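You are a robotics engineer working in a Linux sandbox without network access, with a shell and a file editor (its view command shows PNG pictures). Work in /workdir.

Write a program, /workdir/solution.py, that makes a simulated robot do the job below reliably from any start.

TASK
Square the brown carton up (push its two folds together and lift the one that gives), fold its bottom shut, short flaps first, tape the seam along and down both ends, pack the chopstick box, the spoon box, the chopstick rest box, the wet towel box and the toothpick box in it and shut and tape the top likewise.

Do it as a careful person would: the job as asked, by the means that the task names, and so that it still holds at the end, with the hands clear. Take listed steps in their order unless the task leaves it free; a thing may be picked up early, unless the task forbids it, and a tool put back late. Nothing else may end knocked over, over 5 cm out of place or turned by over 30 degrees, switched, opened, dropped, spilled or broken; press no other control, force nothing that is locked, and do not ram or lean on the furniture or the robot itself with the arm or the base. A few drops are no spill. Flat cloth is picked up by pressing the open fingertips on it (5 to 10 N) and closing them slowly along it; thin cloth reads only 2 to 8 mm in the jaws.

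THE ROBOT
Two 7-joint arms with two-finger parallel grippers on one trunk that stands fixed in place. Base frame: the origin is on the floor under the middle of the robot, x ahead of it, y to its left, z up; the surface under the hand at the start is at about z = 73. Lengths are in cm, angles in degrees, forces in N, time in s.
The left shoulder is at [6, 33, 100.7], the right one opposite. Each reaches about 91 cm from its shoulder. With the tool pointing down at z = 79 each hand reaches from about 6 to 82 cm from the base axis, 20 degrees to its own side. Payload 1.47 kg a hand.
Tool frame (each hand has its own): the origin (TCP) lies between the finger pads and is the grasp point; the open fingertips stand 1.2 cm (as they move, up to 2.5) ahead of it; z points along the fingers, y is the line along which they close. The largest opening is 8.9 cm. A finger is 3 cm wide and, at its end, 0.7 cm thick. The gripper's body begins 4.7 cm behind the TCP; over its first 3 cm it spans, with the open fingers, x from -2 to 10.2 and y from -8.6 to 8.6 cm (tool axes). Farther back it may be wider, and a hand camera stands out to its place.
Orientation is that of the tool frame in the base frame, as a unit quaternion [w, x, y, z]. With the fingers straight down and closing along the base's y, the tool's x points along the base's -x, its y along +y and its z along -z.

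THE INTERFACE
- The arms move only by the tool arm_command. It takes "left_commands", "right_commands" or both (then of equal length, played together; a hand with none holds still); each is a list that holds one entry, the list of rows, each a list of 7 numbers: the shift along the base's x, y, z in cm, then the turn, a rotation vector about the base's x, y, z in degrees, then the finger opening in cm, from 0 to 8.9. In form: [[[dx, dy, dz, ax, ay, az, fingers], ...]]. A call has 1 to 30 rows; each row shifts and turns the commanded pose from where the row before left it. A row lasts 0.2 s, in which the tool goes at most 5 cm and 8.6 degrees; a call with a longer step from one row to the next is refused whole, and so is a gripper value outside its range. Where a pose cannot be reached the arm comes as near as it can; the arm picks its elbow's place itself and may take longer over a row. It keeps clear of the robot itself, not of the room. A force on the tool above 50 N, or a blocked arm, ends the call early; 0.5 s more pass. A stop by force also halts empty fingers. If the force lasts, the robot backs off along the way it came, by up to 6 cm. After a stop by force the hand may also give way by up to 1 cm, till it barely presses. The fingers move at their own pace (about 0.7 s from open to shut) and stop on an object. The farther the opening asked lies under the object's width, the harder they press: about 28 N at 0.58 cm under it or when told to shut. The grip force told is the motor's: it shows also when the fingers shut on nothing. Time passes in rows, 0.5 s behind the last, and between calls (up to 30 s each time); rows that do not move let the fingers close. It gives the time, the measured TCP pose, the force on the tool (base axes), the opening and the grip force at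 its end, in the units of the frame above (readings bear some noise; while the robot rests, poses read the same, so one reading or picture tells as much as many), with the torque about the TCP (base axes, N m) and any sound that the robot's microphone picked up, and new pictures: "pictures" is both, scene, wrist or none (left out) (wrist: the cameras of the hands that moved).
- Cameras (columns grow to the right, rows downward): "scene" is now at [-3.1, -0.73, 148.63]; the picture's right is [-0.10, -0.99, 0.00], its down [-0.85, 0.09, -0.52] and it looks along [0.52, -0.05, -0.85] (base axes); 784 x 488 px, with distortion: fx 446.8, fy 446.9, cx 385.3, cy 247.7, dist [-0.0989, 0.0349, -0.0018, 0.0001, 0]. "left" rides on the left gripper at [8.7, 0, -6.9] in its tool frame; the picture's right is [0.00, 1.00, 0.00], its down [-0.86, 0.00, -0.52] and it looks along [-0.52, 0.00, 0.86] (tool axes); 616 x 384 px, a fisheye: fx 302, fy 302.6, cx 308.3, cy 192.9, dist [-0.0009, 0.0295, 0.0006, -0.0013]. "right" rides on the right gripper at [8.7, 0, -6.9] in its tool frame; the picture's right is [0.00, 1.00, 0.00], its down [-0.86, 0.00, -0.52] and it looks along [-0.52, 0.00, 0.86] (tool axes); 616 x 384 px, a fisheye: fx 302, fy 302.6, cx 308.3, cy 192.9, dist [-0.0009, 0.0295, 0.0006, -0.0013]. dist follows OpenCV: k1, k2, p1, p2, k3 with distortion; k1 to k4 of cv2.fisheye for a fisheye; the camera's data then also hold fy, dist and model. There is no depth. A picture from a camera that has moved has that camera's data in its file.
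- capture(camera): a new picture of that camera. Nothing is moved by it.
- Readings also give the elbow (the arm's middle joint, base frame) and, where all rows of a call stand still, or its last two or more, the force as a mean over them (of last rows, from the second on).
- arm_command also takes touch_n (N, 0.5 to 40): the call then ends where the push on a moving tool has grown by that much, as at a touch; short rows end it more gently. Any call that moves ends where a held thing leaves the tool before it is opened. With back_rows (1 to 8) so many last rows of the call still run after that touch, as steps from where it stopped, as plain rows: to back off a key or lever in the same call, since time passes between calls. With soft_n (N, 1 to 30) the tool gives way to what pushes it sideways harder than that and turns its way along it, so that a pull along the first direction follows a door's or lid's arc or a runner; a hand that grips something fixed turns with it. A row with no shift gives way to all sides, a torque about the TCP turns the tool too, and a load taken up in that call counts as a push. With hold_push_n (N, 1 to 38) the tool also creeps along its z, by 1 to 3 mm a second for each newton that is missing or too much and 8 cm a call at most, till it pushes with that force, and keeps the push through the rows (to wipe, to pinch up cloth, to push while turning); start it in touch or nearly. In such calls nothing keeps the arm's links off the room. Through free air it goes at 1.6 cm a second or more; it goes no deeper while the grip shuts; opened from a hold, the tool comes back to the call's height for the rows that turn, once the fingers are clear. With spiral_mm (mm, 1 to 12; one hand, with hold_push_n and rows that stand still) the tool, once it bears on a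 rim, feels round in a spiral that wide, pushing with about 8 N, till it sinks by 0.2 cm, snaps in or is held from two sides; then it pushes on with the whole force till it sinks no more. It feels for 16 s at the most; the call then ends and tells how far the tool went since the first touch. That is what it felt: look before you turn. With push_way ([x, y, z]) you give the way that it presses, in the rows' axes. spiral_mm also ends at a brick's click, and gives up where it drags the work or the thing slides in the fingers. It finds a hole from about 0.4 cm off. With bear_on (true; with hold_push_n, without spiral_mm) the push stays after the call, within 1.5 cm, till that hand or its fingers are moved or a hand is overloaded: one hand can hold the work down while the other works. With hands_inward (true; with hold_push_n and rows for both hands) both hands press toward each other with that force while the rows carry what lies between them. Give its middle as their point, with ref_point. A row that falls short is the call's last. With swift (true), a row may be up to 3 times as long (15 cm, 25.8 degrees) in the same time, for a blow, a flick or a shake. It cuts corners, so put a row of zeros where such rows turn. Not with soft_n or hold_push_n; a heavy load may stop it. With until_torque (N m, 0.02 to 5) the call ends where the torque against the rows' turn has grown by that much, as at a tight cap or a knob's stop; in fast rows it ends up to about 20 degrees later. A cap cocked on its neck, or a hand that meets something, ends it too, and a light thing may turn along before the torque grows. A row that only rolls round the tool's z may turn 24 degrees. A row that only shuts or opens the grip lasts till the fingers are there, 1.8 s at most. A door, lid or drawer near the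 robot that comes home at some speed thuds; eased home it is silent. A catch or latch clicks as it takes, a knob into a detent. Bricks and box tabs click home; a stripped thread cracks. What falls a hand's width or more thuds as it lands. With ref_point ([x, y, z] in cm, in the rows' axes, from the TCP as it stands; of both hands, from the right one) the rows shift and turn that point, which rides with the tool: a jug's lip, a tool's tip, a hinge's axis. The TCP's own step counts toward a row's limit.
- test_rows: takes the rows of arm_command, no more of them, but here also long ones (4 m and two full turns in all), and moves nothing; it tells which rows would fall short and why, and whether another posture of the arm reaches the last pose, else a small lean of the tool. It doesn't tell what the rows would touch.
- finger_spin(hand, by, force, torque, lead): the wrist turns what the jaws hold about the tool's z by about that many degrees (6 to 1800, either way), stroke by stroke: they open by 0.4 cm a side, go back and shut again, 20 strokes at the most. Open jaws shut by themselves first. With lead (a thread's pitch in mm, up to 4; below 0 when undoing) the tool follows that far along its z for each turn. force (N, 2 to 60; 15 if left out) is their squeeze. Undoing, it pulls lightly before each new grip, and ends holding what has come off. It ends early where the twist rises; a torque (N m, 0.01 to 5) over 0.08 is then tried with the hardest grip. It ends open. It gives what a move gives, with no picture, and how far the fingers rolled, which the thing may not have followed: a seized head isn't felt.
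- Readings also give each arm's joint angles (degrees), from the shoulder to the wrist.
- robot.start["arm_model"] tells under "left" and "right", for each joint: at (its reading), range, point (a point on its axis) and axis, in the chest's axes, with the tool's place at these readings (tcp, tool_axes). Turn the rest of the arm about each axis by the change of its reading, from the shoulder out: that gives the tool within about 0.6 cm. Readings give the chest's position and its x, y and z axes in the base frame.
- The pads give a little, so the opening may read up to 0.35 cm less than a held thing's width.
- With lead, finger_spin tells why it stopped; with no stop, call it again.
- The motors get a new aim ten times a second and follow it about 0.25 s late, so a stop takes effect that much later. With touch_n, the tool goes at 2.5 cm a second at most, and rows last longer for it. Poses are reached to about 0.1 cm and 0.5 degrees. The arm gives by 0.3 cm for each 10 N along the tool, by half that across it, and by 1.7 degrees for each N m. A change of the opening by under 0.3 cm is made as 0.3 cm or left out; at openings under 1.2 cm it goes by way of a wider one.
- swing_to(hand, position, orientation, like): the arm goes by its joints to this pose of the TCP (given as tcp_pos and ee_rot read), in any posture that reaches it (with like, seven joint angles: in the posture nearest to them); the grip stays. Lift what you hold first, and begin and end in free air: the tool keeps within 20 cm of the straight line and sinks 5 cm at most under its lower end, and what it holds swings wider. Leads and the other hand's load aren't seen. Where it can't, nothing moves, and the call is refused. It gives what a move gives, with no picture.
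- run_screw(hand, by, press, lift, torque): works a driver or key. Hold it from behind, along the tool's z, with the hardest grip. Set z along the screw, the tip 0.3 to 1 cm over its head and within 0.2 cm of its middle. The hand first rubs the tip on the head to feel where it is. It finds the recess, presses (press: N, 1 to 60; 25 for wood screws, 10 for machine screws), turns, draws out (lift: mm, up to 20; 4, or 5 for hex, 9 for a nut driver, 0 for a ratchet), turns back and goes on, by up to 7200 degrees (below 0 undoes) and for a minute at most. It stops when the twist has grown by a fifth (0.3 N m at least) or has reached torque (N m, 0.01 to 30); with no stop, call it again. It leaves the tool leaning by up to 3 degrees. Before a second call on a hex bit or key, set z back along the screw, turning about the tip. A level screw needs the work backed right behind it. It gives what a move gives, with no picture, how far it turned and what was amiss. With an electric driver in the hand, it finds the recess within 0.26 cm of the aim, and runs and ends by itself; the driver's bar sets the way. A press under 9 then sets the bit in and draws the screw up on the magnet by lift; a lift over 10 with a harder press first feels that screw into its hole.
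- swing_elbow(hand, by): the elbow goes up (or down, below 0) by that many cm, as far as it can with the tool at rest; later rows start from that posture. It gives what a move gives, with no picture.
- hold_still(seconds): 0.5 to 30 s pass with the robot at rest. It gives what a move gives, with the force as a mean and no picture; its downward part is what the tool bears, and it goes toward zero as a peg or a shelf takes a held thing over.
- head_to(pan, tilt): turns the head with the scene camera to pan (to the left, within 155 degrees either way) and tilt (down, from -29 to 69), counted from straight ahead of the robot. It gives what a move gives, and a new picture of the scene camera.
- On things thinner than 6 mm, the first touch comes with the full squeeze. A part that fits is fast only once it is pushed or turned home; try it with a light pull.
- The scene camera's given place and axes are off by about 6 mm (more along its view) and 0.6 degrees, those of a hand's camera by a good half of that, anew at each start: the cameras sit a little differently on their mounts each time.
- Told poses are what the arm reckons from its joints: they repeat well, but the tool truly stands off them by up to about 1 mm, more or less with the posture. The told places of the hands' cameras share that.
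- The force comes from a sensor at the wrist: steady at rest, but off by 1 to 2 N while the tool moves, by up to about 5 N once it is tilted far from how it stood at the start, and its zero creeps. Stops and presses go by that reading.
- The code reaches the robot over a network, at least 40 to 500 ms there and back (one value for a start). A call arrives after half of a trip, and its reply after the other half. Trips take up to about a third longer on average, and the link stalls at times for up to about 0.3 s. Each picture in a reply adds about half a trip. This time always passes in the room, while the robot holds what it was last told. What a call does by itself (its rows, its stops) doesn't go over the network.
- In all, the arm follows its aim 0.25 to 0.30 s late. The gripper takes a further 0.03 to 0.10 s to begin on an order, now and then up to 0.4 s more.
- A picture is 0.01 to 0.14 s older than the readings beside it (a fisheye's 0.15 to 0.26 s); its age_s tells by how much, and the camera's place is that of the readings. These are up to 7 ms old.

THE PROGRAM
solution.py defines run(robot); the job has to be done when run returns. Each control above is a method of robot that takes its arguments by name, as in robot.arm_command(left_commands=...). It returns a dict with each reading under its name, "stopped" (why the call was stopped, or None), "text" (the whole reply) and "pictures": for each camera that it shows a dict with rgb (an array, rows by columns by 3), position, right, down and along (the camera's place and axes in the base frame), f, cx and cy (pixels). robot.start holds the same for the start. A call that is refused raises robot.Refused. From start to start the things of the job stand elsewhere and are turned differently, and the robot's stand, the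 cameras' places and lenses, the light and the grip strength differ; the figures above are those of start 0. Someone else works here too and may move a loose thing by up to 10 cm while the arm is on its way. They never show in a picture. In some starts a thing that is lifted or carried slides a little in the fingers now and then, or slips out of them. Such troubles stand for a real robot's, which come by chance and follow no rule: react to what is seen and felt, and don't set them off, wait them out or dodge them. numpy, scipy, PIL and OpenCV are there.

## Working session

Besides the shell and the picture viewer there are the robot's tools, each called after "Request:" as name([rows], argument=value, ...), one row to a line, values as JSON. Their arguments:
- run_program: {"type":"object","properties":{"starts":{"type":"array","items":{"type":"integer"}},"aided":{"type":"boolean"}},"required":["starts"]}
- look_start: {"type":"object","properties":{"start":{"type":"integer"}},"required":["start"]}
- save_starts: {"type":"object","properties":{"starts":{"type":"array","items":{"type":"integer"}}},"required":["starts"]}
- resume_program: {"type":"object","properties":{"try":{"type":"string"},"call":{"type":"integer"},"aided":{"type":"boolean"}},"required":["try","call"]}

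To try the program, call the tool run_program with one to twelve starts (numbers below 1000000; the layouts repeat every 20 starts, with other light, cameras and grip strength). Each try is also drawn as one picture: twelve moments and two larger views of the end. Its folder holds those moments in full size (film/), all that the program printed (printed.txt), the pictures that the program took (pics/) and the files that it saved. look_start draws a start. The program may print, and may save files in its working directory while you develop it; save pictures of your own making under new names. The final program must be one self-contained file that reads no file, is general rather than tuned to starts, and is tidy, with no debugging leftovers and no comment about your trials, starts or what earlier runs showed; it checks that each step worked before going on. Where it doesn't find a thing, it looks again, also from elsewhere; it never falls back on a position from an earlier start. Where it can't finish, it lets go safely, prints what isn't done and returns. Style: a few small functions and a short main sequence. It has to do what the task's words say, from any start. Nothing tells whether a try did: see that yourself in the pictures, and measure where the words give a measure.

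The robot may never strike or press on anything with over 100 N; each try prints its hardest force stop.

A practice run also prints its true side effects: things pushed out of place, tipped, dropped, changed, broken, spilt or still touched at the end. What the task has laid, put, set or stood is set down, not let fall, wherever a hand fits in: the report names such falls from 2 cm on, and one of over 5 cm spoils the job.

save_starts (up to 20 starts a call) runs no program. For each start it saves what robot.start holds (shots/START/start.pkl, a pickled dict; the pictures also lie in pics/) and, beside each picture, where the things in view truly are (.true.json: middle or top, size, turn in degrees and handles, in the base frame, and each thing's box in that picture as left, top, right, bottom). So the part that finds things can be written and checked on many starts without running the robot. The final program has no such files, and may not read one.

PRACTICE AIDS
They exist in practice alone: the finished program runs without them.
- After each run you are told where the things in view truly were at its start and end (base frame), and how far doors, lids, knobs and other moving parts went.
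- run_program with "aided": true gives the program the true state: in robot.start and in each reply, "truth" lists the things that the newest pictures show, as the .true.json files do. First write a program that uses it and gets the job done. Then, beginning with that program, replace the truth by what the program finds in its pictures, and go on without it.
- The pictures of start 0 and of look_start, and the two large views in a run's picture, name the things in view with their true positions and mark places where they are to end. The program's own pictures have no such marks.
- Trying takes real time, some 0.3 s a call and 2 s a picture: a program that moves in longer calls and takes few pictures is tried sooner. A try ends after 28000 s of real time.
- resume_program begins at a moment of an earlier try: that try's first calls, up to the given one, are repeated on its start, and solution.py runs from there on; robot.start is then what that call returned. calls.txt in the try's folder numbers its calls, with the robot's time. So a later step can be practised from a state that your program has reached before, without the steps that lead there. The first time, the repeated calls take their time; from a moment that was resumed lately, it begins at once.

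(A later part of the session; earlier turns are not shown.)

View /workdir/v/a.png

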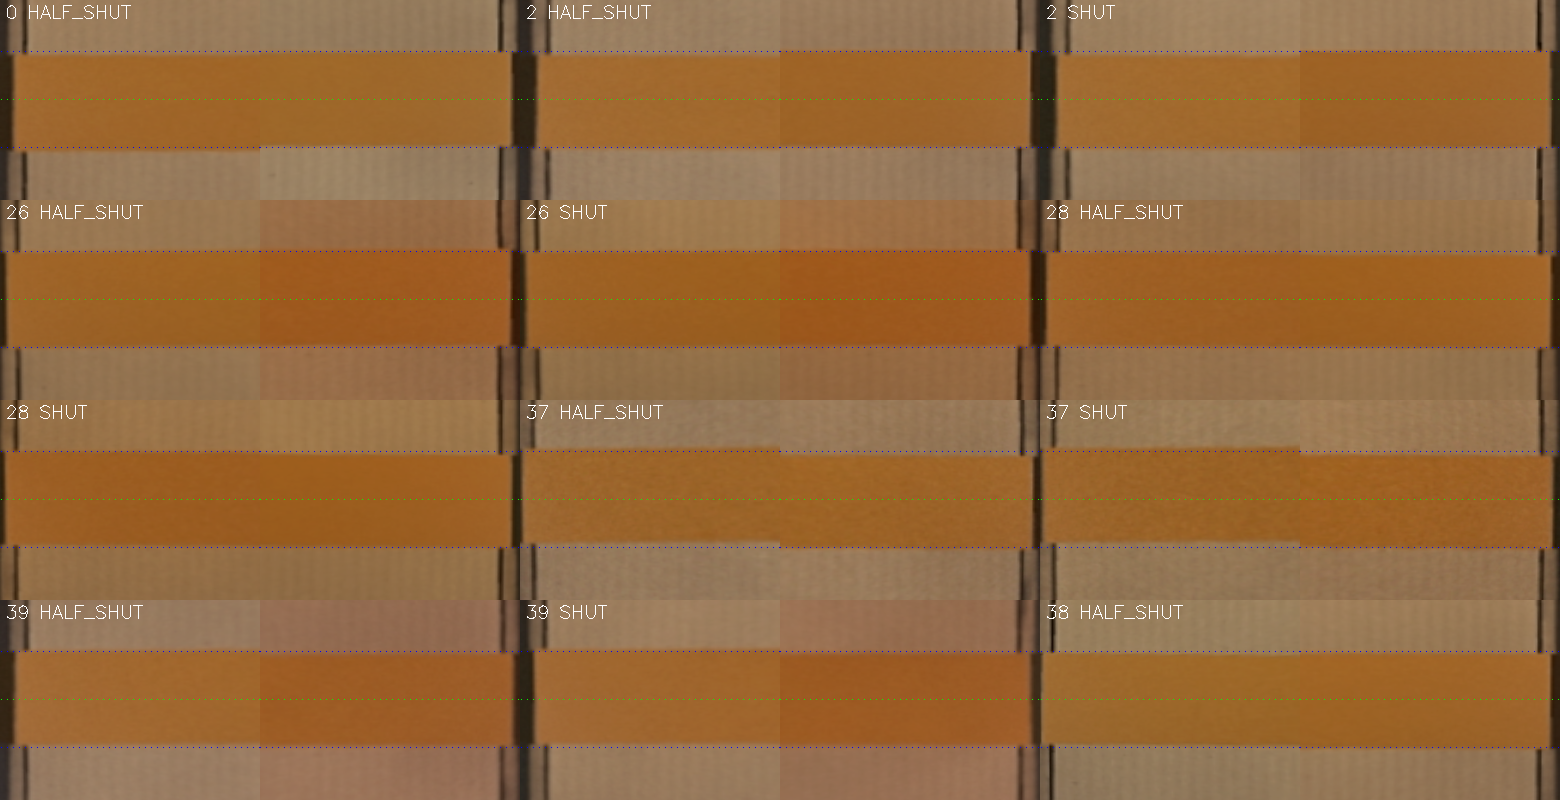

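```bash
cd /workdir; cat dev/mk.sh; wc -l dev/*.py; cat dev/base.py
```

```text
cd /workdir/dev; cat base.py see.py dbg.py find.py square.py flip.py fold.py gun.py tape.py pack.py m.py $1 > ${OUT:-../solution.py}; echo "run = quiet(run)" >> ${OUT:-../solution.py}
  250 dev/base.py
  174 dev/base_old.py
   39 dev/cam.py
   18 dev/caps.py
   59 dev/dbg.py
   75 dev/dry.py
   29 dev/e1.py
   14 dev/e2.py
   25 dev/e3.py
   24 dev/ev.py
   87 dev/find.py
   37 dev/flip.py
   55 dev/fold.py
   80 dev/gun.py
   31 dev/k1.py
   42 dev/kin.py
   23 dev/lk.py
   53 dev/m.py
   13 dev/mont.py
   88 dev/pack.py
   30 dev/s1.py
   51 dev/s2.py
  141 dev/see.py
   83 dev/see_old.py
   20 dev/show.py
   69 dev/square.py
   28 dev/t1.py
   17 dev/t2.py
  111 dev/tape.py
    8 dev/truth.py
   28 dev/vt.py
 1802 total
import re
from collections import namedtuple
from contextlib import suppress

import cv2
import numpy as np
from scipy.spatial.transform import Rotation

X, Y, Z = np.eye(3)
HANDS = ('left', 'right')
SIDE = {'left': 1, 'right': -1}
BOARD = 73.8
SHOULDER = {hand: np.array([6, 33 * side, 100.7]) for hand, side in SIDE.items()}


class Trouble(Exception):
    """A step did not work."""


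class OutOfReach(Trouble):
    """An arm cannot take a pose."""


def vec(*a):
    return np.array(a, float)


def unit(v):
    return np.asarray(v, float) / np.linalg.norm(v)


def sin(a):
    return np.sin(np.radians(a))


def cos(a):
    return np.cos(np.radians(a))


def rot(axis, angle):
    return Rotation.from_rotvec(angle * unit(axis), degrees=True).as_matrix()


def frame(along, camera):
    """Tool axes with the fingers along one direction and the hand camera toward another."""
    z = unit(along)
    x = unit(camera - z * (camera @ z))
    return np.column_stack([x, np.cross(z, x), z])


def reach(opening):
    """How far the fingertips stand ahead of the TCP."""
    return np.sqrt(30.25 - (opening / 2 - .81) ** 2) - 2.97


def tips(point, axes, opening, x=0, y=0):
    """Waypoint that brings the spot (x, y) of the fingertips' plane to a point."""
    return point - axes @ vec(x, y, reach(opening)), axes, opening


def shifted(waypoint, shift):
    return (waypoint[0] + shift, *waypoint[1:])


def leg(start, end):
    """Shift and rotation vector from one waypoint to another."""
    return end[0] - start[0], Rotation.from_matrix(end[1] @ start[1].T).as_rotvec(degrees=True)


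def require(condition, trouble):
    if not condition:
        raise Trouble(trouble)


class Arm:
    """Kinematics of one arm, for choosing postures."""

    def __init__(self, start, hand):
        model, chest = start['arm_model'][hand], vec(*start['chest position'])
        self.at, self.range = np.array(model['at']), np.array(model['range'])
        self.points, self.axes = model['point'] + chest, [unit(a) for a in model['axis']]
        self.tcp, self.tool = model['tcp'] + chest, np.transpose(model['tool_axes'])

    def forward(self, q):
        turn, shift, points, axes = np.tile(np.eye(3), (len(q), 1, 1)), np.zeros((len(q), 3)), [], []
        for point, axis, angle in zip(self.points, self.axes, (q - self.at).T):
            points.append(turn @ point + shift)
            axes.append(turn @ axis)
            k, a = np.cross(np.eye(3), axis), angle[:, None, None]
            turn = turn @ (np.eye(3) + sin(a) * k + (1 - cos(a)) * (k @ k))
            shift = points[-1] - turn @ point
        return turn @ self.tcp + shift, turn @ self.tool, np.stack(points, 1), np.stack(axes, 1)

    def inverse(self, waypoint, q, rounds):
        low, high = self.range[:, 0] + 2, self.range[:, 1] - 2
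        for _ in range(rounds):
            tcp, tool, points, axes = self.forward(q)
            miss = np.c_[waypoint[0] - tcp, 20 * Rotation.from_matrix(waypoint[1] @ tool.transpose(0, 2, 1)).as_rotvec()]
            jac = np.concatenate([np.cross(axes, tcp[:, None] - points), 20 * axes], 2)
            free = jac * np.clip(np.minimum(q - low, high - q) / 20, .05, 1)[..., None]
            step = np.degrees(free @ np.linalg.solve(jac.transpose(0, 2, 1) @ free + .5 * np.eye(6), miss[..., None]))[..., 0]
            q = np.clip(q + step * np.minimum(1, 20 / (np.abs(step).max(1, keepdims=True) + 1e-9)), low, high)
        return q, np.linalg.norm(miss, axis=1) < .2

    def plan(self, path, now):
        """Cost and first joint angles of the most comfortable way through the waypoints."""
        q = vec(0, 10, 0, 110, 0, 20, 0) + np.random.default_rng(0).uniform(-1, 1, (90, 7)) * [70, 40, 50, 40, 170, 90, 170]
        ways = np.zeros((len(q), 0, 7))
        for i, waypoint in enumerate(path):
            q, ok = self.inverse(waypoint, q, 15 if i else 40)
            if not ok.any():
                return np.inf, None
            q, ways = q[ok], np.concatenate([ways, q[:, None]], 1)[ok]
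        height = self.forward(ways.reshape(-1, 7))[2][..., 2].reshape(ways.shape).min(1)
        margin = np.minimum(ways - self.range[:, 0], self.range[:, 1] - ways).min((1, 2))
        cost = (25 - np.minimum(margin, 25) + np.abs(ways).max(1) @ [.03, 0, .03, 0, .04, 0, 0]
                + .1 * np.abs(np.diff(ways, axis=1)).max((1, 2), initial=0) + .005 * np.abs(ways[:, 0] - now).sum(1)
                + np.maximum(0, 108 - height[:, 3]) + 2 * np.maximum(0, 90 - height[:, 5]))
        return cost.min(), ways[cost.argmin(), 0]


class Body:
    """The robot, moved through waypoints (TCP position, tool axes, opening)."""

    def __init__(self, robot):
        self.robot, self.state, self.heard, self.seen = robot, dict(robot.start), '', {}
        self.arms = {h: Arm(robot.start, h) for h in HANDS}
        self.mount = {h: np.zeros(3) for h in HANDS}
        self.aim = {h: (*self.pose(h), min(self.state[h + '_width'], 8.9)) for h in HANDS}

    def note(self, reply):
        self.state.update(reply)
        self.heard += str(reply.get('heard') or '')
        return reply

    def pose(self, hand):
        return vec(*self.state[hand + '_tcp_pos']), Rotation.from_quat(np.roll(self.state[hand + '_ee_rot'], -1)).as_matrix()

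    def force(self, hand):
        return vec(*self.state[hand + '_contact_force'])

    def look(self, camera):
        if camera in HANDS:
            self.wait(.5)
        picture = self.note(self.robot.capture(camera=camera))['pictures'][camera]
        error = self.pose(camera)[1] @ self.mount[camera] if camera in HANDS else 0
        self.seen[camera] = {**picture, 'position': vec(*picture['position']) + error, 'rgb': balanced(picture)}
        return self.seen[camera]

    def wait(self, seconds):
        self.note(self.robot.hold_still(seconds=seconds))

    def grip(self, hand, opening):
        """Move the fingers alone; tell how wide they stand."""
        self.go(hand, *[(*self.aim[hand][:2], opening)] * 3)
        return self.state[hand + '_width']

    def hover(self, hand, waypoint):
        """A pose like the waypoint's, high up on the hand's own side."""
        _, axes, opening = waypoint
        return vec(30, 27 * SIDE[hand], 123) + axes[:, 2] * [14, 10, 4], axes, opening

    def retire(self, *hands):
        """Lift hands straight up and draw them to their own side, as far as their joints allow."""
        with suppress(OutOfReach):
            self.move({h: [shifted(self.aim[h], Z * np.clip(108 - self.aim[h][0][2], 0, 30)), self.hover(h, self.aim[h])] for h in hands})

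    def holds(self, hand):
        return self.state[hand + '_width'] > self.aim[hand][2] + 1

    def let_go(self):
        """Set down whatever the hands hold, right where they are, and retire them."""
        for hand in filter(self.holds, HANDS):
            with suppress(Trouble):
                self.nudge(hand, Z * (BOARD - self.aim[hand][0][2]), step=.5, touch_n=5)
            self.grip(hand, self.state[hand + '_width'] + 1.5)
        self.retire(*HANDS)

    def plan(self, hand, path):
        return self.arms[hand].plan([self.hover(hand, path[0])] + path, self.state[hand + '_joint angles'])

    def prepare(self, hand, path):
        """From a retired pose, swing the arm into a posture that suits all of the waypoints."""
        cost, joints = self.plan(hand, path)
        dbg(self, 'swing', hand, round(cost, 1), None if joints is None else joints.round())
        if joints is None:
            raise OutOfReach(f'the {hand} hand cannot reach its work')
        places, axes = self.arms[hand].forward(np.linspace(self.state[hand + '_joint angles'], joints, 9)[1:])[:2]
        try:
            self.note(self.robot.swing_to(hand=hand, position=places[-1].tolist(), like=joints.tolist(),
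                                          orientation=np.roll(Rotation.from_matrix(axes[-1]).as_quat(), 1).tolist()))
            self.aim[hand] = (*self.pose(hand), self.aim[hand][2])
        except self.robot.Refused:
            dbg(self, 'REFUSED')
            self.go(hand, *[(place, turn, self.aim[hand][2]) for place, turn in zip(places, axes)])

    def move(self, ways, step=4.5, turn=8, holding=False, **options):
        """Lead the hands through their waypoints in step with each other; tell whether a touch ended it."""
        poses, last = [], self.aim
        for stage in zip(*ways.values()):
            legs = {h: leg(last[h], w) for h, w in zip(ways, stage)}
            n = int(np.ceil(max(.1, *(max(np.linalg.norm(d) / step, np.linalg.norm(r) / turn) for d, r in legs.values()))))
            poses += [{h: (last[h][0] + d * k / n, Rotation.from_rotvec(r * k / n, degrees=True).as_matrix() @ last[h][1], w[2])
                       for (h, (d, r)), w in zip(legs.items(), stage)} for k in range(1, n + 1)]
            last = poses[-1]
        while poses:
            batch, poses = poses[:30], poses[30:]
            rows = {h + '_commands': [[np.r_[(*leg(a[h], b[h]), b[h][2])].tolist() for a, b in zip([self.aim] + batch, batch)]] for h in ways}
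            stopped = self.note(self.robot.arm_command(**rows, **options))['stopped']
            if not stopped:
                self.aim.update(batch[-1])
                self.check_arrival(ways)
                continue
            row = min(int((re.findall(r'row (\d+)', stopped) or [len(batch)])[0]), len(batch)) - 1
            self.aim.update({h: (*self.pose(h), batch[row][h][2]) for h in ways})
            if 'as much as was asked' in stopped:
                return True
            dbg(self, 'STOP', stopped[:90])
            if 'left the tool' not in stopped or holding:
                raise Trouble(stopped)
            return self.move({h: [p[h] for p in batch[row:] + poses] for h in ways}, step + .01, turn + .01, **options)
        return False

    def check_arrival(self, hands):
        for hand in hands:
            shift, turn = map(np.linalg.norm, leg(self.pose(hand), self.aim[hand]))
            if max(shift, turn / 4) > 2.2 + .15 * np.linalg.norm(self.force(hand)):
                dbg(self, 'SHORT', self.aim[hand][0], shift, turn, self.state[hand + '_joint angles'], self.state['text'][:400])
                self.aim[hand] = (*self.pose(hand), self.aim[hand][2])
                raise OutOfReach(f'the {hand} hand fell short of its aim')

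    def go(self, hand, *way, **options):
        return self.move({hand: way}, **options)

    def nudge(self, hand, shift, **options):
        return self.go(hand, shifted(self.aim[hand], shift), **options)

    def press(self, hand, way, force, stiffness=25, most=2, rest=0):
        """Creep along a direction until the hand pushes that hard; tell how far it went."""
        gone = 0
        for _ in range(10):
            missing = force + (self.force(hand) - rest) @ way
            step = min(missing / stiffness, most - gone)
            if abs(missing) < .1 * force + .3 or abs(step) < .01:
                break
            gone += step
            self.nudge(hand, way * step, step=.3)
        dbg(self, 'press', hand, force, force - missing, gone)
        require(missing < .45 * force, f'the {hand} hand feels nothing to press on')
        return gone
```

```bash
cd /workdir; cat dev/see.py dev/dbg.py dev/find.py
```

```text
Thing = namedtuple('Thing', 'name colour parts')
Pose = namedtuple('Pose', 'place yaw thing', defaults=[None])
# Middle and half range of the hue, and the least saturation.
COLOURS = {'teal': (181, 24, .2), 'brown': (36, 19, .19), 'red': (0, 16, .3), 'orange': (14, 29, .5), 'yellow': (52, 14, .4),
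           'green': (122, 36, .15), 'blue': (226, 20, .35)}


def block(x, y, z, foot=(0, 0, 0)):
    return np.array([(a * x / 2, b * y / 2, c) for a in (-1, 1) for b in (-1, 1) for c in (0, z)]) + foot


def carton(across, height, along=24.2):
    return Thing('carton', 'brown', [block(across, along, height)])


MAT = Thing('board', 'teal', [block(35, 92, 0)])
FLAT, TUBE, STANDING = carton(27.2, .9, 41), carton(27.2, 17.6), carton(17.6, 27.2)
HALF_SHUT, LYING, SHUT = carton(17.6, 18.7), carton(18.7, 17.6), carton(17.6, 10.3)
GUN = Thing('tape gun', 'orange', [block(12.8, 2.2, 3.2, (-4.8, 0, 1.4)),
                                   np.array([(7.6 + 5.3 * cos(a), 2.6 + 5.3 * sin(a), z) for a in range(0, 360, 15) for z in (.5, 5.5)])])
BOXES = [Thing('chopstick box', 'red', [block(22.5, 4.2, 3)]), Thing('spoon box', 'blue', [block(14, 5, 3.6)]),
         Thing('chopstick rest box', 'green', [block(11, 4.5, 3)]), Thing('wet towel box', 'white', [block(12.5, 5, 3.6)]),
         Thing('toothpick box', 'yellow', [block(7.5, 4.2, 3.2)])]


def size(thing):
    return np.ptp(thing.parts[0], axis=0)


def corners(pose):
    return pose.place + np.concatenate(pose.thing.parts) @ rot(Z, pose.yaw).T


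def pixels(picture, points):
    """Where points of the base frame show in a picture; -1 where they do not."""
    q = (points - picture['position']) @ np.transpose([picture['right'], picture['down'], picture['along']])
    k, ahead = picture.get('dist', np.zeros(5)), q[..., 2:] > .3 * np.linalg.norm(q, axis=-1, keepdims=True)
    spot = q[..., :2] / np.where(ahead, q[..., 2:], 1)
    r = np.linalg.norm(spot, axis=-1, keepdims=True) + 1e-9
    if picture.get('model') == 'fisheye':
        spot *= np.arctan(r) / r * np.polyval([*k[::-1], 1], np.arctan(r) ** 2)
    else:
        spot = spot * np.polyval([k[4], k[1], k[0], 1], r * r) + 2 * spot * (spot @ [[k[3]], [k[2]]]) + r * r * [k[3], k[2]]
    spot = spot * [picture['f'], picture.get('fy', picture['f'])] + [picture['cx'], picture['cy']]
    return np.where(ahead, spot, -1).astype(np.float32)


def blur(image, width):
    return cv2.GaussianBlur(np.float32(image), (0, 0), width)


def tint(picture, colour):
    """How much each pixel looks like a colour, from 0 to 1."""
    hue, saturation, value = cv2.split(cv2.cvtColor(blur(picture['rgb'], .7), cv2.COLOR_RGB2HSV))
    if colour == 'white':
        teal = tint(picture, 'teal') * value
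        board = (blur(teal * value, 20) + 255) / (blur(teal, 20) + 1)
        return np.clip((value / board - 1.15) / .35, 0, 1) * np.clip((.38 - saturation) / .1, 0, 1)
    middle, spread, least = COLOURS[colour]
    margins = (spread - abs((hue - middle + 180) % 360 - 180)) / 8, (saturation - least) / .12, (value - 18) / 12
    return np.clip(np.add(margins, .5), 0, 1).prod(0)


def balanced(picture):
    """A picture's pixels without the colour cast that the board shows."""
    board = picture['rgb'][tint(picture, 'teal') > .7]
    cast = np.median(board, 0) / [.58, 1, 1.02] if len(board) > 3000 else np.ones(3)
    return np.float32(picture['rgb'] * (cast[1] / cast))


def plan_view(picture, colour, middle, cell, half):
    """The picture laid out on the level plane through a point: the colour's tint, a shade that is 1 for the colour,
    0 for the board and a half for all else, and which cells are in view."""
    own = tint(picture, colour)
    layers = np.dstack([own, own if colour == 'teal' else (own + 1 - tint(picture, 'teal')) / 2, np.ones_like(own)])
    columns, rows = [np.arange(-n, n + 1) * cell for n in np.broadcast_to(half, 2)]
    spots = pixels(picture, middle + rows[:, None, None] * Y + columns[:, None] * X)
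    own, shade, seen = cv2.split(cv2.remap(np.float32(layers), spots, None, cv2.INTER_LINEAR))
    return own, shade, cv2.erode(seen, np.ones((5, 5)))


def silhouette(picture, pose, middle, cell, half):
    """The cells of a plan view that a thing covers."""
    mask, eye = np.zeros((2 * half + 1,) * 2, np.uint8), picture['position'] - middle
    for part in pose.thing.parts:
        rays = pose.place + part @ rot(Z, pose.yaw).T - picture['position']
        outline = cv2.convexHull(np.float32((eye - rays * eye[2] / rays[:, 2:])[:, :2] / cell + half))
        cv2.fillConvexPoly(mask, np.int32(outline * 16), 1, cv2.LINE_8, 4)
    return np.float32(mask)


def bounds(things, place):
    """The point above a place at the height of the things' top, and a radius that holds their silhouettes."""
    points = np.concatenate([part for thing in things for part in thing.parts])
    return place + Z * points[:, 2].max(), 1.3 * np.linalg.norm(points, axis=1).max()


def match(picture, things, around, span=(14, 14), turns=range(-30, 31, 5), cell=.5):
    """The pose within a span, among some attitudes and turns, whose silhouette stands out best, and its score."""
    middle, radius = bounds(things, around.place)
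    half, steps = round(radius / cell) + 9, np.int32(np.divide(span, cell))
    own, shade, seen = plan_view(picture, things[0].colour, middle, cell, half + steps)
    poses, scores = [Pose(around.place, around.yaw + turn, thing) for thing in things for turn in turns], []
    for pose in poses:
        mask = silhouette(picture, pose, middle, cell, half)
        edge = mask - blur(mask, 3)
        fill = cv2.matchTemplate(own, mask, cv2.TM_CCORR) / mask.sum()
        scores.append(cv2.matchTemplate((shade - .5) * seen, edge, cv2.TM_CCORR) / (edge * mask).sum() * np.clip(.3 + fill, 0, 1))
    best, row, column = np.unravel_index(np.argmax(scores), np.shape(scores))
    return poses[best]._replace(place=around.place + vec(*([column, row] - steps), 0) * cell), np.max(scores)


def fit(picture, pose, cell=.1):
    """Fit a thing's outline, which may swell or shrink, to the edges near it; return the pose and a quality from 0 to 1."""
    for window in (16, 10):
        middle, radius = bounds([pose.thing], pose.place)
        half, offsets = round(radius / cell) + 20, np.arange(-window, window + 1)
        own, shade, seen = plan_view(picture, pose.thing.colour, middle, cell, half)
        mask = silhouette(picture, pose, middle, cell, half)
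        rim = np.concatenate(cv2.findContours(np.uint8(mask), cv2.RETR_EXTERNAL, cv2.CHAIN_APPROX_NONE)[0])[::3, 0]
        normals = -np.dstack(np.gradient(blur(mask, 4))[::-1])[rim[:, 1], rim[:, 0]]
        normals /= np.linalg.norm(normals, axis=1, keepdims=True) + 1e-9
        rays, arms = np.float32(rim[:, None] + offsets[:, None] * normals[:, None]), (rim - half) * cell
        profiles = cv2.remap(blur(shade, 1.5), rays, None, cv2.INTER_LINEAR)
        drops = (profiles[:, :-4] - profiles[:, 4:]) * cv2.remap(seen, rays, None, cv2.INTER_NEAREST)[:, 4:]
        misses, strength = offsets[2:-2][drops.argmax(1)] * cell, np.clip(drops.max(1) / .3, 0, 1) ** 2
        slopes = np.c_[normals, np.radians(arms[:, 0] * normals[:, 1] - arms[:, 1] * normals[:, 0]), (normals @ rot(Z, pose.yaw)[:2, :2]) ** 2]
        weights = strength
        for tolerance in (1, .7, .5, .3, .2, .2):
            change = np.linalg.solve(slopes.T * weights @ slopes + np.diag([.3, .3, .01, 20, 20]), slopes.T * weights @ misses)
            weights = strength / (1 + ((misses - slopes @ change) / tolerance) ** 4)
        pose = Pose(pose.place + vec(*change[:2], 0), pose.yaw + change[2], pose.thing)
    return pose, weights.mean() * min(1, .3 + np.average(own, weights=mask))


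def showing(picture, colour, pose):
    """The square centimetres of a thing's silhouette in which a colour shows, as a mask."""
    middle, radius = bounds([pose.thing], pose.place)
    return silhouette(picture, pose, middle, 1, round(radius)) * (plan_view(picture, colour, middle, 1, round(radius))[0] > .7)


import pickle
np.set_printoptions(precision=1, suppress=True, linewidth=200)
LOG, SEEN = [], {}
def truths(b): return {t['name']: t for t in b.state.get('truth') or []}
def label(th): return [k for k, v in {**{f'BOXES[{i}]': x for i, x in enumerate(BOXES)}, **globals()}.items() if v is th][0]
def true_pose(b, th):
    T = truths(b); n = {'board': 'teal prep board', 'carton': 'brown carton', 'tape gun': 'red tape gun'}.get(th.name, th.name)
    if n not in T: return None
    t = T[n]; c = vec(*t['centre'][:2], BOARD); y = t['yaw']
    if th.name == 'tape gun': return Pose(c + rot(Z, y) @ vec(-4.1, -1.7 * cos(t['tilt']), 0), y, th)
    if th.name not in ('board', 'carton'): return Pose(c, y, th)
    y = y % 180 - 90; R = rot(Z, y)
    if th is MAT or th is TUBE: return Pose(c, y, th)
    if th is FLAT: return Pose(c + R @ vec(0, -8.8, 0), y, th)
    if th is LYING: return Pose(c + R @ vec(-4.15, 0, 0), y, th)
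    return Pose(c + R @ vec(8.7 if t['centre'][2] > 84 else -8.7, 0, 0), y, th)
def AID(b, pose, tol=2):
    t = true_pose(b, pose.thing)
    if t is None or (pose.thing.name == 'tape gun' and pose.thing is not GUN): return pose
    d = (t.yaw - pose.yaw + 90) % 180 - 90
    if np.linalg.norm(t.place - pose.place) > tol or abs(d) > 5 * tol: print('   AIDED'); return Pose(t.place, pose.yaw + d, pose.thing)
    return pose
def dbg(b, tag, *a):
    l = b.state; head = '%5.0f %s' % (l['t'], tag)
    for n, t in truths(b).items():
        if n.endswith(('box', 'gun', 'carton')):
            if n in SEEN and np.linalg.norm(np.subtract(SEEN[n], t['centre'])) > 1.5 and n != 'brown carton' and t['centre'][2] < 81: print('      moved', n, SEEN[n], t['centre'], t['yaw'], t['tilt'])
            SEEN[n] = t['centre']
    if a and isinstance(a[0], Pose):
        p, q = a; th = p.thing; t = true_pose(b, th); cam = list(l['pictures'])[0]
        print(head, label(th), p.place[:2], round(p.yaw, 1), 'q', ' '.join('%.2f' % x for x in np.ravel(q)), 'err', None if t is None else np.r_[(p.place - t.place)[:2], (p.yaw - t.yaw + 90) % 180 - 90])
        LOG.append(dict(tag=tag, t=l['t'], thing=label(th), pose=tuple(p)[:2], true=t and tuple(t)[:2], picture={**b.seen[cam], 'rgb': l['pictures'][cam]['rgb']}, truth=truths(b), q=q))
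        pickle.dump(LOG[-1], open('look%03d.pkl' % len(LOG), 'wb')); LOG[-1] = None
    elif tag == 'angles':
        if 'truth' not in b.robot.start: return
        b.note(b.robot.capture(camera='scene')); T = truths(b); g = lambda n: T.get('brown carton ' + n, {}).get('now', '-'); c = T.get('brown carton', {})
        print(head, 'W', g('left wall'), g('right wall'), g('back wall'), 'B', *[g(k + ' bottom flap') for k in ('left', 'right', 'front', 'back')], 'T', *[g(k + ' top flap') for k in ('left', 'right', 'front', 'back')], *[c.get(k) for k in ('centre', 'yaw', 'tilt')])
    elif tag == 'gun':
        if 'truth' not in b.robot.start: return
        b.note(b.robot.capture(camera='right')); t = truths(b).get('red tape gun'); p, R = b.pose('right')
        print(head, t and (vec(*t['centre']) - p) @ R, t and t['tilt'], 'T', l['right_torque'], 'F', l['right_contact_force'])
    elif tag == 'box':
        if 'truth' not in b.robot.start: return
        b.note(b.robot.capture(camera=a[1])); t = truths(b).get(a[0]); c = truths(b).get('brown carton inside', {})
        print(head, a[0], t and (t['centre'], t['yaw'], t['tilt']), 'tcp', b.pose(a[1])[0], 'carton', c.get('centre', c.get('top')), c.get('yaw'))
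    elif tag == 'press': print(head, a[0], a[1], np.round(a[2:], 1))
    elif tag in ('swing', 'STOP', 'SHORT', 'REFUSED', 'bare', 'area'):
        print(head, *a)
    else:
        print(head, *[round(x, 2) if isinstance(x, float) else x for x in a], *[f"{h[0]}{b.pose(h)[0].round(1)}F{np.round(l[h + '_contact_force']).astype(int)}w{l[h + '_width']:.1f}" for h in HANDS if b.pose(h)[0][2] < 116])
def quiet(f):
    def g(robot):
        try: f(robot)
        except BaseException:
            import traceback; print(traceback.format_exc()[-900:])
        print(' ' * 2500)
    return g


def viewpoints(hand, pose, camera=X):
    """Waypoints within reach from which a hand's camera looks down on a thing, the steepest view first."""
    points, views = corners(pose), []
    top = (points.max(0) + points.min(0)) * [.5, .5, 0] + Z * points[:, 2].max()
    for slant in (0, -19, 19, 35):
        axes = frame(camera * sin(23 - slant) - Z * cos(23 - slant), camera)
        tcp = top + 32 * (camera * sin(slant) + Z * cos(slant)) - axes @ vec(8.7, 0, -6.9)
        if 26 < np.linalg.norm(tcp - 24.5 * axes[:, 2] - SHOULDER[hand]) < 66:
            views.append((tcp, axes, 8.9))
    require(views, f'the {pose.thing.name} is out of reach')
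    return views


def find(body, things, around, sure=.25, hands=('right',), **search):
    """Search for a thing with the head camera and, unless it shows clearly there, with the hands' cameras."""
    pose, score = match(body.look('scene'), things, around, **search)
    dbg(body, 'find', pose, score)
    for hand in hands:
        if score < sure:
            view = viewpoints(hand, Pose(vec(around.place[0], 28 * SIDE[hand], BOARD + 10), 0, things[0]))[0]
            body.prepare(hand, [view])
            body.go(hand, view)
            other = match(body.look(hand), things, around, **search)
            dbg(body, 'find again', *other)
            pose, score = max((pose, score), other, key=lambda found: found[1])
            body.retire(hand)
    pose = AID(body, pose, 5)
    require(score > .2, f'the {pose.thing.name} is not to be seen')
    return pose


def survey(body, hand, things, pose, camera=X):
    """Measure a thing's pose with a hand's camera, changing the view until the outline fits well."""
    for number, least in enumerate((.5, .45, .4, .35, .3)):
        views = viewpoints(hand, pose, camera)
        body.go(hand, views[number % len(views)])
        picture = body.look(hand)
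        found, quality = fit(picture, match(picture, things, pose)[0])
        dbg(body, 'survey', found, quality)
        if quality > least:
            found = AID(body, found)
            if np.linalg.norm(found.place - pose.place) < 6:
                return found
            pose = found
    raise Trouble(f'the {pose.thing.name} is not where it was seen')


def moved(body, pose):
    """Whether the board has come to show where the head camera last saw a thing."""
    before = showing(body.seen['scene'], pose.thing.colour, pose)
    bare = np.sum(before * showing(body.look('scene'), 'teal', pose))
    dbg(body, 'bare', pose.thing.name, bare)
    return bare > 3


def approach(body, hand, things, pose, above, camera=X):
    """Survey a thing and lead the hand to waypoints above it, once more if it has been moved meanwhile."""
    for _ in range(2):
        pose = survey(body, hand, things, pose, camera)
        body.go(hand, *above(pose))
        if not moved(body, pose):
            break
    return pose


def measure(body, shape, around):
    """Find the carton and survey it with the right hand, which ends retired."""
    pose = find(body, [shape], around)
    body.prepare('right', viewpoints('right', pose)[:1])
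    pose = survey(body, 'right', [shape], pose)
    body.retire('right')
    return pose


def calibrate(body, gun):
    """Learn how far the right camera sits off its told place by surveying the gun from two sides; return the gun's pose."""
    body.prepare('right', [viewpoints('right', gun, camera)[0] for camera in (Y, X, -Y)])
    gun = survey(body, 'right', [GUN], gun, Y)
    body.go('right', viewpoints('right', gun)[0])
    error = (gun.place - survey(body, 'right', [GUN], gun, -Y).place) / 2
    if np.linalg.norm(error) < 1:
        body.mount['right'] = error @ body.pose('right')[1]
    dbg(body, 'mount', body.mount['right'] * 10)
    body.go('right', viewpoints('right', gun)[0])
    return gun._replace(place=gun.place - error)
```

```bash
cd /workdir; cat dev/square.py dev/flip.py dev/fold.py dev/gun.py
```

```text
def square(body, board):
    """Open the flat carton into a tube that lies on a long wall."""
    flat = measure(body, FLAT, board)
    across, along = rot(Z, flat.yaw)[:, :2].T

    def finger(hand, point, lean=0):
        return tips(point + Z * .7 * sin(lean), frame(-Z * cos(lean) - SIDE[hand] * along * sin(lean), across), 0)

    def lift(angle, loaded=1):
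        load, lean = loaded * np.interp(angle, [12, 22, 40], [give, .7 * give, .25]), np.interp(angle, [15, 35], [0, 20])
        depth = np.interp(angle, [15, 45], [0, 1])
        point = right + along * (17 * (1 - cos(angle)) + load + (depth + 1) * sin(lean)) + Z * (17 * sin(angle) - .6 - depth)
        return finger('left', left - along * load), finger('right', point, lean)

    def carry(angle, press=0):
        load, slide = np.interp(angle, [15, 40, 80, 90], [.5, .7, .3, 0]), np.interp(angle, [45, 70], [0, 6])
        fold = left - along * (24.7 + .8 * sin(angle) + 17 * cos(angle) + slide - load) + Z * (17 * sin(angle) - .8 - press)
        fold += along * (.62 if angle < 70 else 1.3 * cos(angle) / sin(angle))
        return (finger('left', left - along * slide, np.interp(angle, [50, 80], [0, 25])),
                tips(fold, frame(along * sin(20) - Z * cos(20), across), 5, y=2.5))

    def both(pairs, **options):
        body.move(dict(zip(HANDS, zip(*pairs))), turn=4, **options)
        dbg(body, 'both')

    def beside(hand, out, up, lean=0):
        return finger(hand, flat.place - across * 2.8 + along * SIDE[hand] * (20.8 + out) + Z * up, lean)

    for h in HANDS:
        body.prepare(h, [beside(h, -3, 10), beside(h, 2, 0), beside(h, -13, 12, 20)])
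    body.move({h: [beside(h, -3, 10), beside(h, -3, 5)] for h in HANDS})
    require(not moved(body, flat), 'the carton has been moved')
    require(not body.move({h: [beside(h, -3, 2.2)] for h in HANDS}, touch_n=6), 'something lies on the carton')
    body.move({h: [beside(h, 2.8, 2.2), beside(h, 1.6, 1.8)] for h in HANDS}, step=1)
    for h in HANDS:
        for _ in range(3):
            if body.pose(h)[0][2] - reach(0) > BOARD + .5:
                body.go(h, beside(h, 1.6, -.8), step=.3, touch_n=6)
                dbg(body, 'board', h)
        require(abs(body.pose(h)[0][2] - reach(0) - BOARD) < .5, 'no room beside the fold')
        body.nudge(h, Z * .2)
    require(body.nudge('right', along * 3.5, step=.25, touch_n=5), 'no carton between the fingers')
    left, right = [body.pose(h)[0] - Z * reach(0) for h in HANDS]
    dbg(body, 'gap', (left - right) @ along)
    require(abs((left - right) @ along - 43) < .8, 'the fingers are not on the folds')
    give = 0
    for _ in range(4):
        squeeze = (body.force('left') - body.force('right')) @ along / 2
        if squeeze < 27:
            give += (30 - squeeze) / 22
            both([lift(2)], step=.4)
    both([lift(a) for a in (*np.arange(2.7, 9, .7), 10, 12, 14, 17, 20, 24)], step=.9)
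    both([lift(a) for a in range(28, 65, 4)], step=.9)
    dbg(body, 'angles')
    both([lift(a, 0) for a in range(55, 10, -10)], step=2)
    fork = shifted(carry(15)[1], -along * 2)
    body.go('right', shifted(body.aim['right'], Z * 8 - along * .5), shifted(fork, Z * 8), fork, step=3)
    both([carry(a) for a in range(15, 85, 5)], step=1)
    body.go('right', carry(82, .8)[1], step=.3)
    body.go('left', shifted(body.aim['left'], along * 6 + Z * 14), shifted(body.aim['left'], along * 18 + Z * 22), step=3)
    body.go('right', *[carry(a, np.interp(a, [90, 120], [.8, .5]))[1] for a in (*range(85, 135, 5), 133, 135, 137, 138)], step=1)
    dbg(body, 'held')
    body.wait(9)
    body.go('right', *[carry(a)[1] for a in (130, 120, 110, 100, 94, 89)], step=1.5)
    body.go('right', shifted(body.aim['right'], Z * 1.5 - along), shifted(body.aim['right'], Z * 6 - along * 3), step=1.5)
    body.retire(*HANDS)
    dbg(body, 'angles')


def flip(body, shape, around, goal):
    """Press the end walls between both hands and roll the carton a quarter turn away from the robot."""
    start = measure(body, shape, around)
    depth, _, height = size(shape) / 2

    def grip(hand, share, out=0, up=0):
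        heading = rot(Z, start.yaw + share * (goal.yaw - start.yaw))
        roll, along = heading @ rot(Y, 90 * share), heading[:, 1] * SIDE[hand]
        middle = start.place + share * (goal.place - start.place) + Z * (height * cos(90 * share) + depth * sin(90 * share) + up)
        slant = roll @ rot(Y, -45) @ -Z
        return tips(middle + along * (12.4 + out) - roll[:, 0] * 1.2, frame(slant * sin(30) - along * cos(30), -slant), 3, x=1.5)

    def arc(hand, out):
        return [grip(hand, share, out, 1.5) for share in np.linspace(0, 1, 7)]

    for h in HANDS:
        body.prepare(h, [grip(h, 0, 10, 18), grip(h, 0, 3), *arc(h, 0)[::2], grip(h, 1, 8, 14)])
    body.move({h: [grip(h, 0, 10, 18), grip(h, 0, 9, 11)] for h in HANDS})
    require(not moved(body, start), 'the carton has been moved')
    require(not body.move({h: [grip(h, 0, 6, 2), grip(h, 0, 3)] for h in HANDS}, touch_n=12), 'something is in the way of the hands')
    out, rest = -.4, body.force('left') - body.force('right')
    for _ in range(6):
        body.move({h: [grip(h, 0, out)] for h in HANDS}, step=.5)
        squeeze = (body.force('left') - body.force('right') - rest) @ rot(Z, start.yaw)[:, 1] / 2
        dbg(body, 'squeeze', out, squeeze)
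        if squeeze > 11:
            break
        out -= (14 - squeeze) / 24
    require(squeeze > 11, 'no carton between the hands')
    body.move({h: arc(h, out) for h in HANDS}, step=2, turn=6, holding=True)
    body.move({h: [grip(h, 1, out, -1.5)] for h in HANDS}, step=.25, touch_n=3)
    dbg(body, 'down', body.pose('left')[0][2] - grip('left', 1)[0][2])
    body.move({h: [shifted(body.aim[h], rot(Z, goal.yaw)[:, 1] * SIDE[h] * 3)] for h in HANDS}, step=.7)
    body.move({h: [grip(h, 1, 5, 4), grip(h, 1, 10, 16)] for h in HANDS})
    body.retire(*HANDS)


def on_rim(shape, pose):
    """Function that gives the point so far along, across and above the middle of the rim that the flaps fold over."""
    return lambda along, across, up: pose.place + rot(Z, pose.yaw) @ vec(across, along, size(shape)[2] + up)


def leaning(hand, pose, angle, camera):
    return frame(rot(Z, pose.yaw) @ (-Z * cos(angle) - SIDE[hand] * Y * sin(angle)), rot(Z, pose.yaw) @ camera)


def fold(body, before, shape, around):
    """Fold the short flaps in and crease the long ones over them, so that the carton takes that shape once they are pressed."""
    pose = measure(body, before, around)
    rim = on_rim(shape, pose)

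    def short(hand, angle, off=0, up=0, lean=15):
        off += .2 + 1.5 * abs(cos(angle + lean))
        spot = rim(SIDE[hand] * (12.2 - 5 * sin(angle) + off * cos(angle)), -3.5, 5 * cos(angle) - .4 + up + off * sin(angle))
        return tips(spot, leaning(hand, pose, lean, SIDE[hand] * Y), 0)

    def both_short(along, up):
        return tips(rim(along, 3.6, up), leaning('left', pose, np.interp(up, [6, 13], [0, 22]), X), 8.9)

    def edge(side, along, angle, up=0):
        spot = rim(along, side * (8.9 - 8.5 * sin(angle)), 8.5 * cos(angle) + .2 * sin(angle) + .4 + up)
        return tips(spot, leaning('right', pose, 35, X), 0)

    def crease(side, along):
        body.go('right', edge(side, along, 0, 4), edge(side, along, 0, .8))
        require(body.go('right', edge(side, along, 0, -1.2), step=.3, touch_n=3), 'no flap under the finger')
        body.press('right', -Z, 16)
        level = body.aim['right'][0][2] - edge(side, along, 0)[0][2]
        body.go('right', *[edge(side, along, a, level) for a in (5, 10, 16, 22, 28, 35, 42, 50, 58)], step=.6)
        if side < 0:
            body.go('left', both_short(0, 6), both_short(0, 12), both_short(15, 15))
        body.go('right', *[edge(side, along, a) for a in (68, 78, 89)], step=1)
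        body.go('right', *[edge(side, along, a, .5) for a in (70, 55, 40)], edge(side, along, 30, 5), step=2)
        dbg(body, 'angles')

    body.prepare('left', [short('left', 0, 4, 12), short('left', 0), short('left', 104), both_short(4, 12), both_short(0, 0)])
    body.prepare('right', [short('right', 0, 4, 12), short('right', 0), short('right', 104), edge(-1, -10.5, 0), edge(1, 0, 0)])
    body.move({h: [short(h, 0, 4, 12), short(h, 0, 2.5, 6)] for h in HANDS})
    require(not moved(body, pose), 'the carton has been moved')
    body.move({h: [short(h, 0, 2)] for h in HANDS})
    body.move({h: [short(h, a) for a in range(0, 105, 13)] for h in HANDS}, step=1)
    dbg(body, 'angles')
    body.go('right', short('right', 102, lean=35))
    body.go('left', short('left', 60, 1), short('left', 60, 1, 12), both_short(4, 13), both_short(2.5, 7))
    body.go('left', both_short(2.5, 0), both_short(0, 0), both_short(0, -1), step=1)
    body.go('right', short('right', 90, 2, lean=35), shifted(short('right', 90, 12, lean=35), rim(-8, 0, 0) - rim(0, 0, 0)), edge(-1, -12, 0, 6))
    dbg(body, 'angles')
    crease(-1, -10.5)
    crease(1, 0)
    body.retire(*HANDS)


def find_gun(body, board):
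    return find(body, [GUN], board, span=(26, 54), turns=range(-160, 200, 8))


def gun_grip(gun, opening, up=0, ahead=.8):
    heading = rot(Z, gun.yaw)[:, 0]
    return gun.place + heading * ahead + Z * (3 + up), frame(-Z, heading), opening


def tipped(gun, pitch):
    """Waypoint that holds the gun's handle raised while its nose rests on the board."""
    place, axes, _ = gun_grip(gun, 0, 18.4 * sin(pitch) + 3.1 * (cos(pitch) - 1))
    return place, axes @ rot(Y, -pitch), 0


def wielding(gun, pose):
    """Way that tips the gun up on its nose and turns it round, right of the carton, toward the side from which it works."""
    turn = [(Pose(pose.place + vec(2, -25.5, 0) - 6 * rot(Z, yaw)[:, 0], yaw), np.interp(yaw, [PIV0, PIV1], [30, 66]))
            for yaw in np.linspace(gun.yaw, PIV1, 19)]
    stand, pitch = turn[0]
    tip = [(Pose(gun.place + (stand.place - gun.place) * share ** 2, gun.yaw), pitch * share) for share in np.arange(1, 12) / 12]
    return [tipped(*stage) for stage in tip + turn]


PIV0, PIV1 = 90, 160


def roller_in_hand(body):
    """Where the roller lies in the tool's frame, judged by the dark ring on the reel right before the hand's camera."""
    picture, (tcp, axes) = body.look('right'), body.pose('right')
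    shade = np.log(blur(picture['rgb'][..., 0], 1.5) + 8)
    dark = np.minimum(cv2.morphologyEx(shade, cv2.MORPH_BLACKHAT, np.ones((21, 21))), .5)
    points = np.array([(3.5 * cos(a), 3.5 * sin(a), 0) for a in range(70, 291, 5)] + [(11.4, 6, 2.5)])
    seat, rng = vec(7.3, -2.6, -2.5, 0), np.random.default_rng(0)
    for width in (9, 6, 4, 3, 2, 1.5, 1):
        seats = seat + rng.uniform(-width, width, (4000, 4)) * [.17, .08, .15, 2]
        spots = seats[:, None, :3] + points @ Rotation.from_rotvec(-seats[:, 3:] * Y, degrees=True).as_matrix()
        best = cv2.remap(blur(dark, width), pixels(picture, tcp + spots[:, :-1] @ axes.T), None, cv2.INTER_LINEAR).mean(1).argmax()
        seat = seats[best]
    return spots[best, -1]


def take_gun(body, board, pose, work=()):
    """Slide the jaws up the handle as far as the reel and wield the gun; tell where its roller seemed to lie when gripped."""
    gun = find_gun(body, board)
    heading = rot(Z, gun.yaw)[:, 0]
    body.prepare('right', [viewpoints('right', gun, heading)[0], gun_grip(gun, 6), *wielding(gun, pose)[5::6], *work])
    gun = approach(body, 'right', [GUN], gun, lambda gun: [gun_grip(gun, 6, up, -1.5) for up in (14, 11)], heading)
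    require(not body.go('right', gun_grip(gun, 6, .6, -1.5), step=.6, touch_n=5), 'something is in the way of the handle')
    body.grip('right', 2.8)
    body.go('right', *[gun_grip(gun, 2.8, .6, a) for a in (1.6, 1.6, .8)], gun_grip(gun, 2.8), step=.6)
    require(1.7 < body.grip('right', 0) < 2.7, 'the handle is not in the jaws')
    dbg(body, 'grip', body.state['right_finger_force'])
    seat = roller_in_hand(body)
    dbg(body, 'gun')
    body.go('right', *wielding(gun, pose), step=1.5, holding=True)
    dbg(body, 'gun')
    body.nudge('right', Z * 4, step=2, holding=True)
    return seat


def put_gun(body, home, pose):
    """Turn the gun back and lay it down where it was at first."""
    way = [shifted(waypoint, Z * .7) for waypoint in wielding(home, pose)[::-1]]
    body.go('right', shifted(way[0], Z * 4), holding=True)
    body.go('right', *way[:-6], step=1.5, holding=True)
    body.go('right', *way[-6:], gun_grip(home, 0, .7), gun_grip(home, 0, -1), step=.4, touch_n=7)
    dbg(body, 'gun down', body.aim['right'][0][2] - gun_grip(home, 0)[0][2])
    body.grip('right', 6)
    body.retire('right')


def tidy_gun(body, board, home, pose):
    """Put the gun back in its place if it has fallen."""
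    gun = find_gun(body, board)
    if abs(gun.yaw - home.yaw) > 20 or np.linalg.norm(corners(gun).mean(0) - corners(home).mean(0)) > 4.5:
        take_gun(body, board, pose)
        put_gun(body, home, pose)
```

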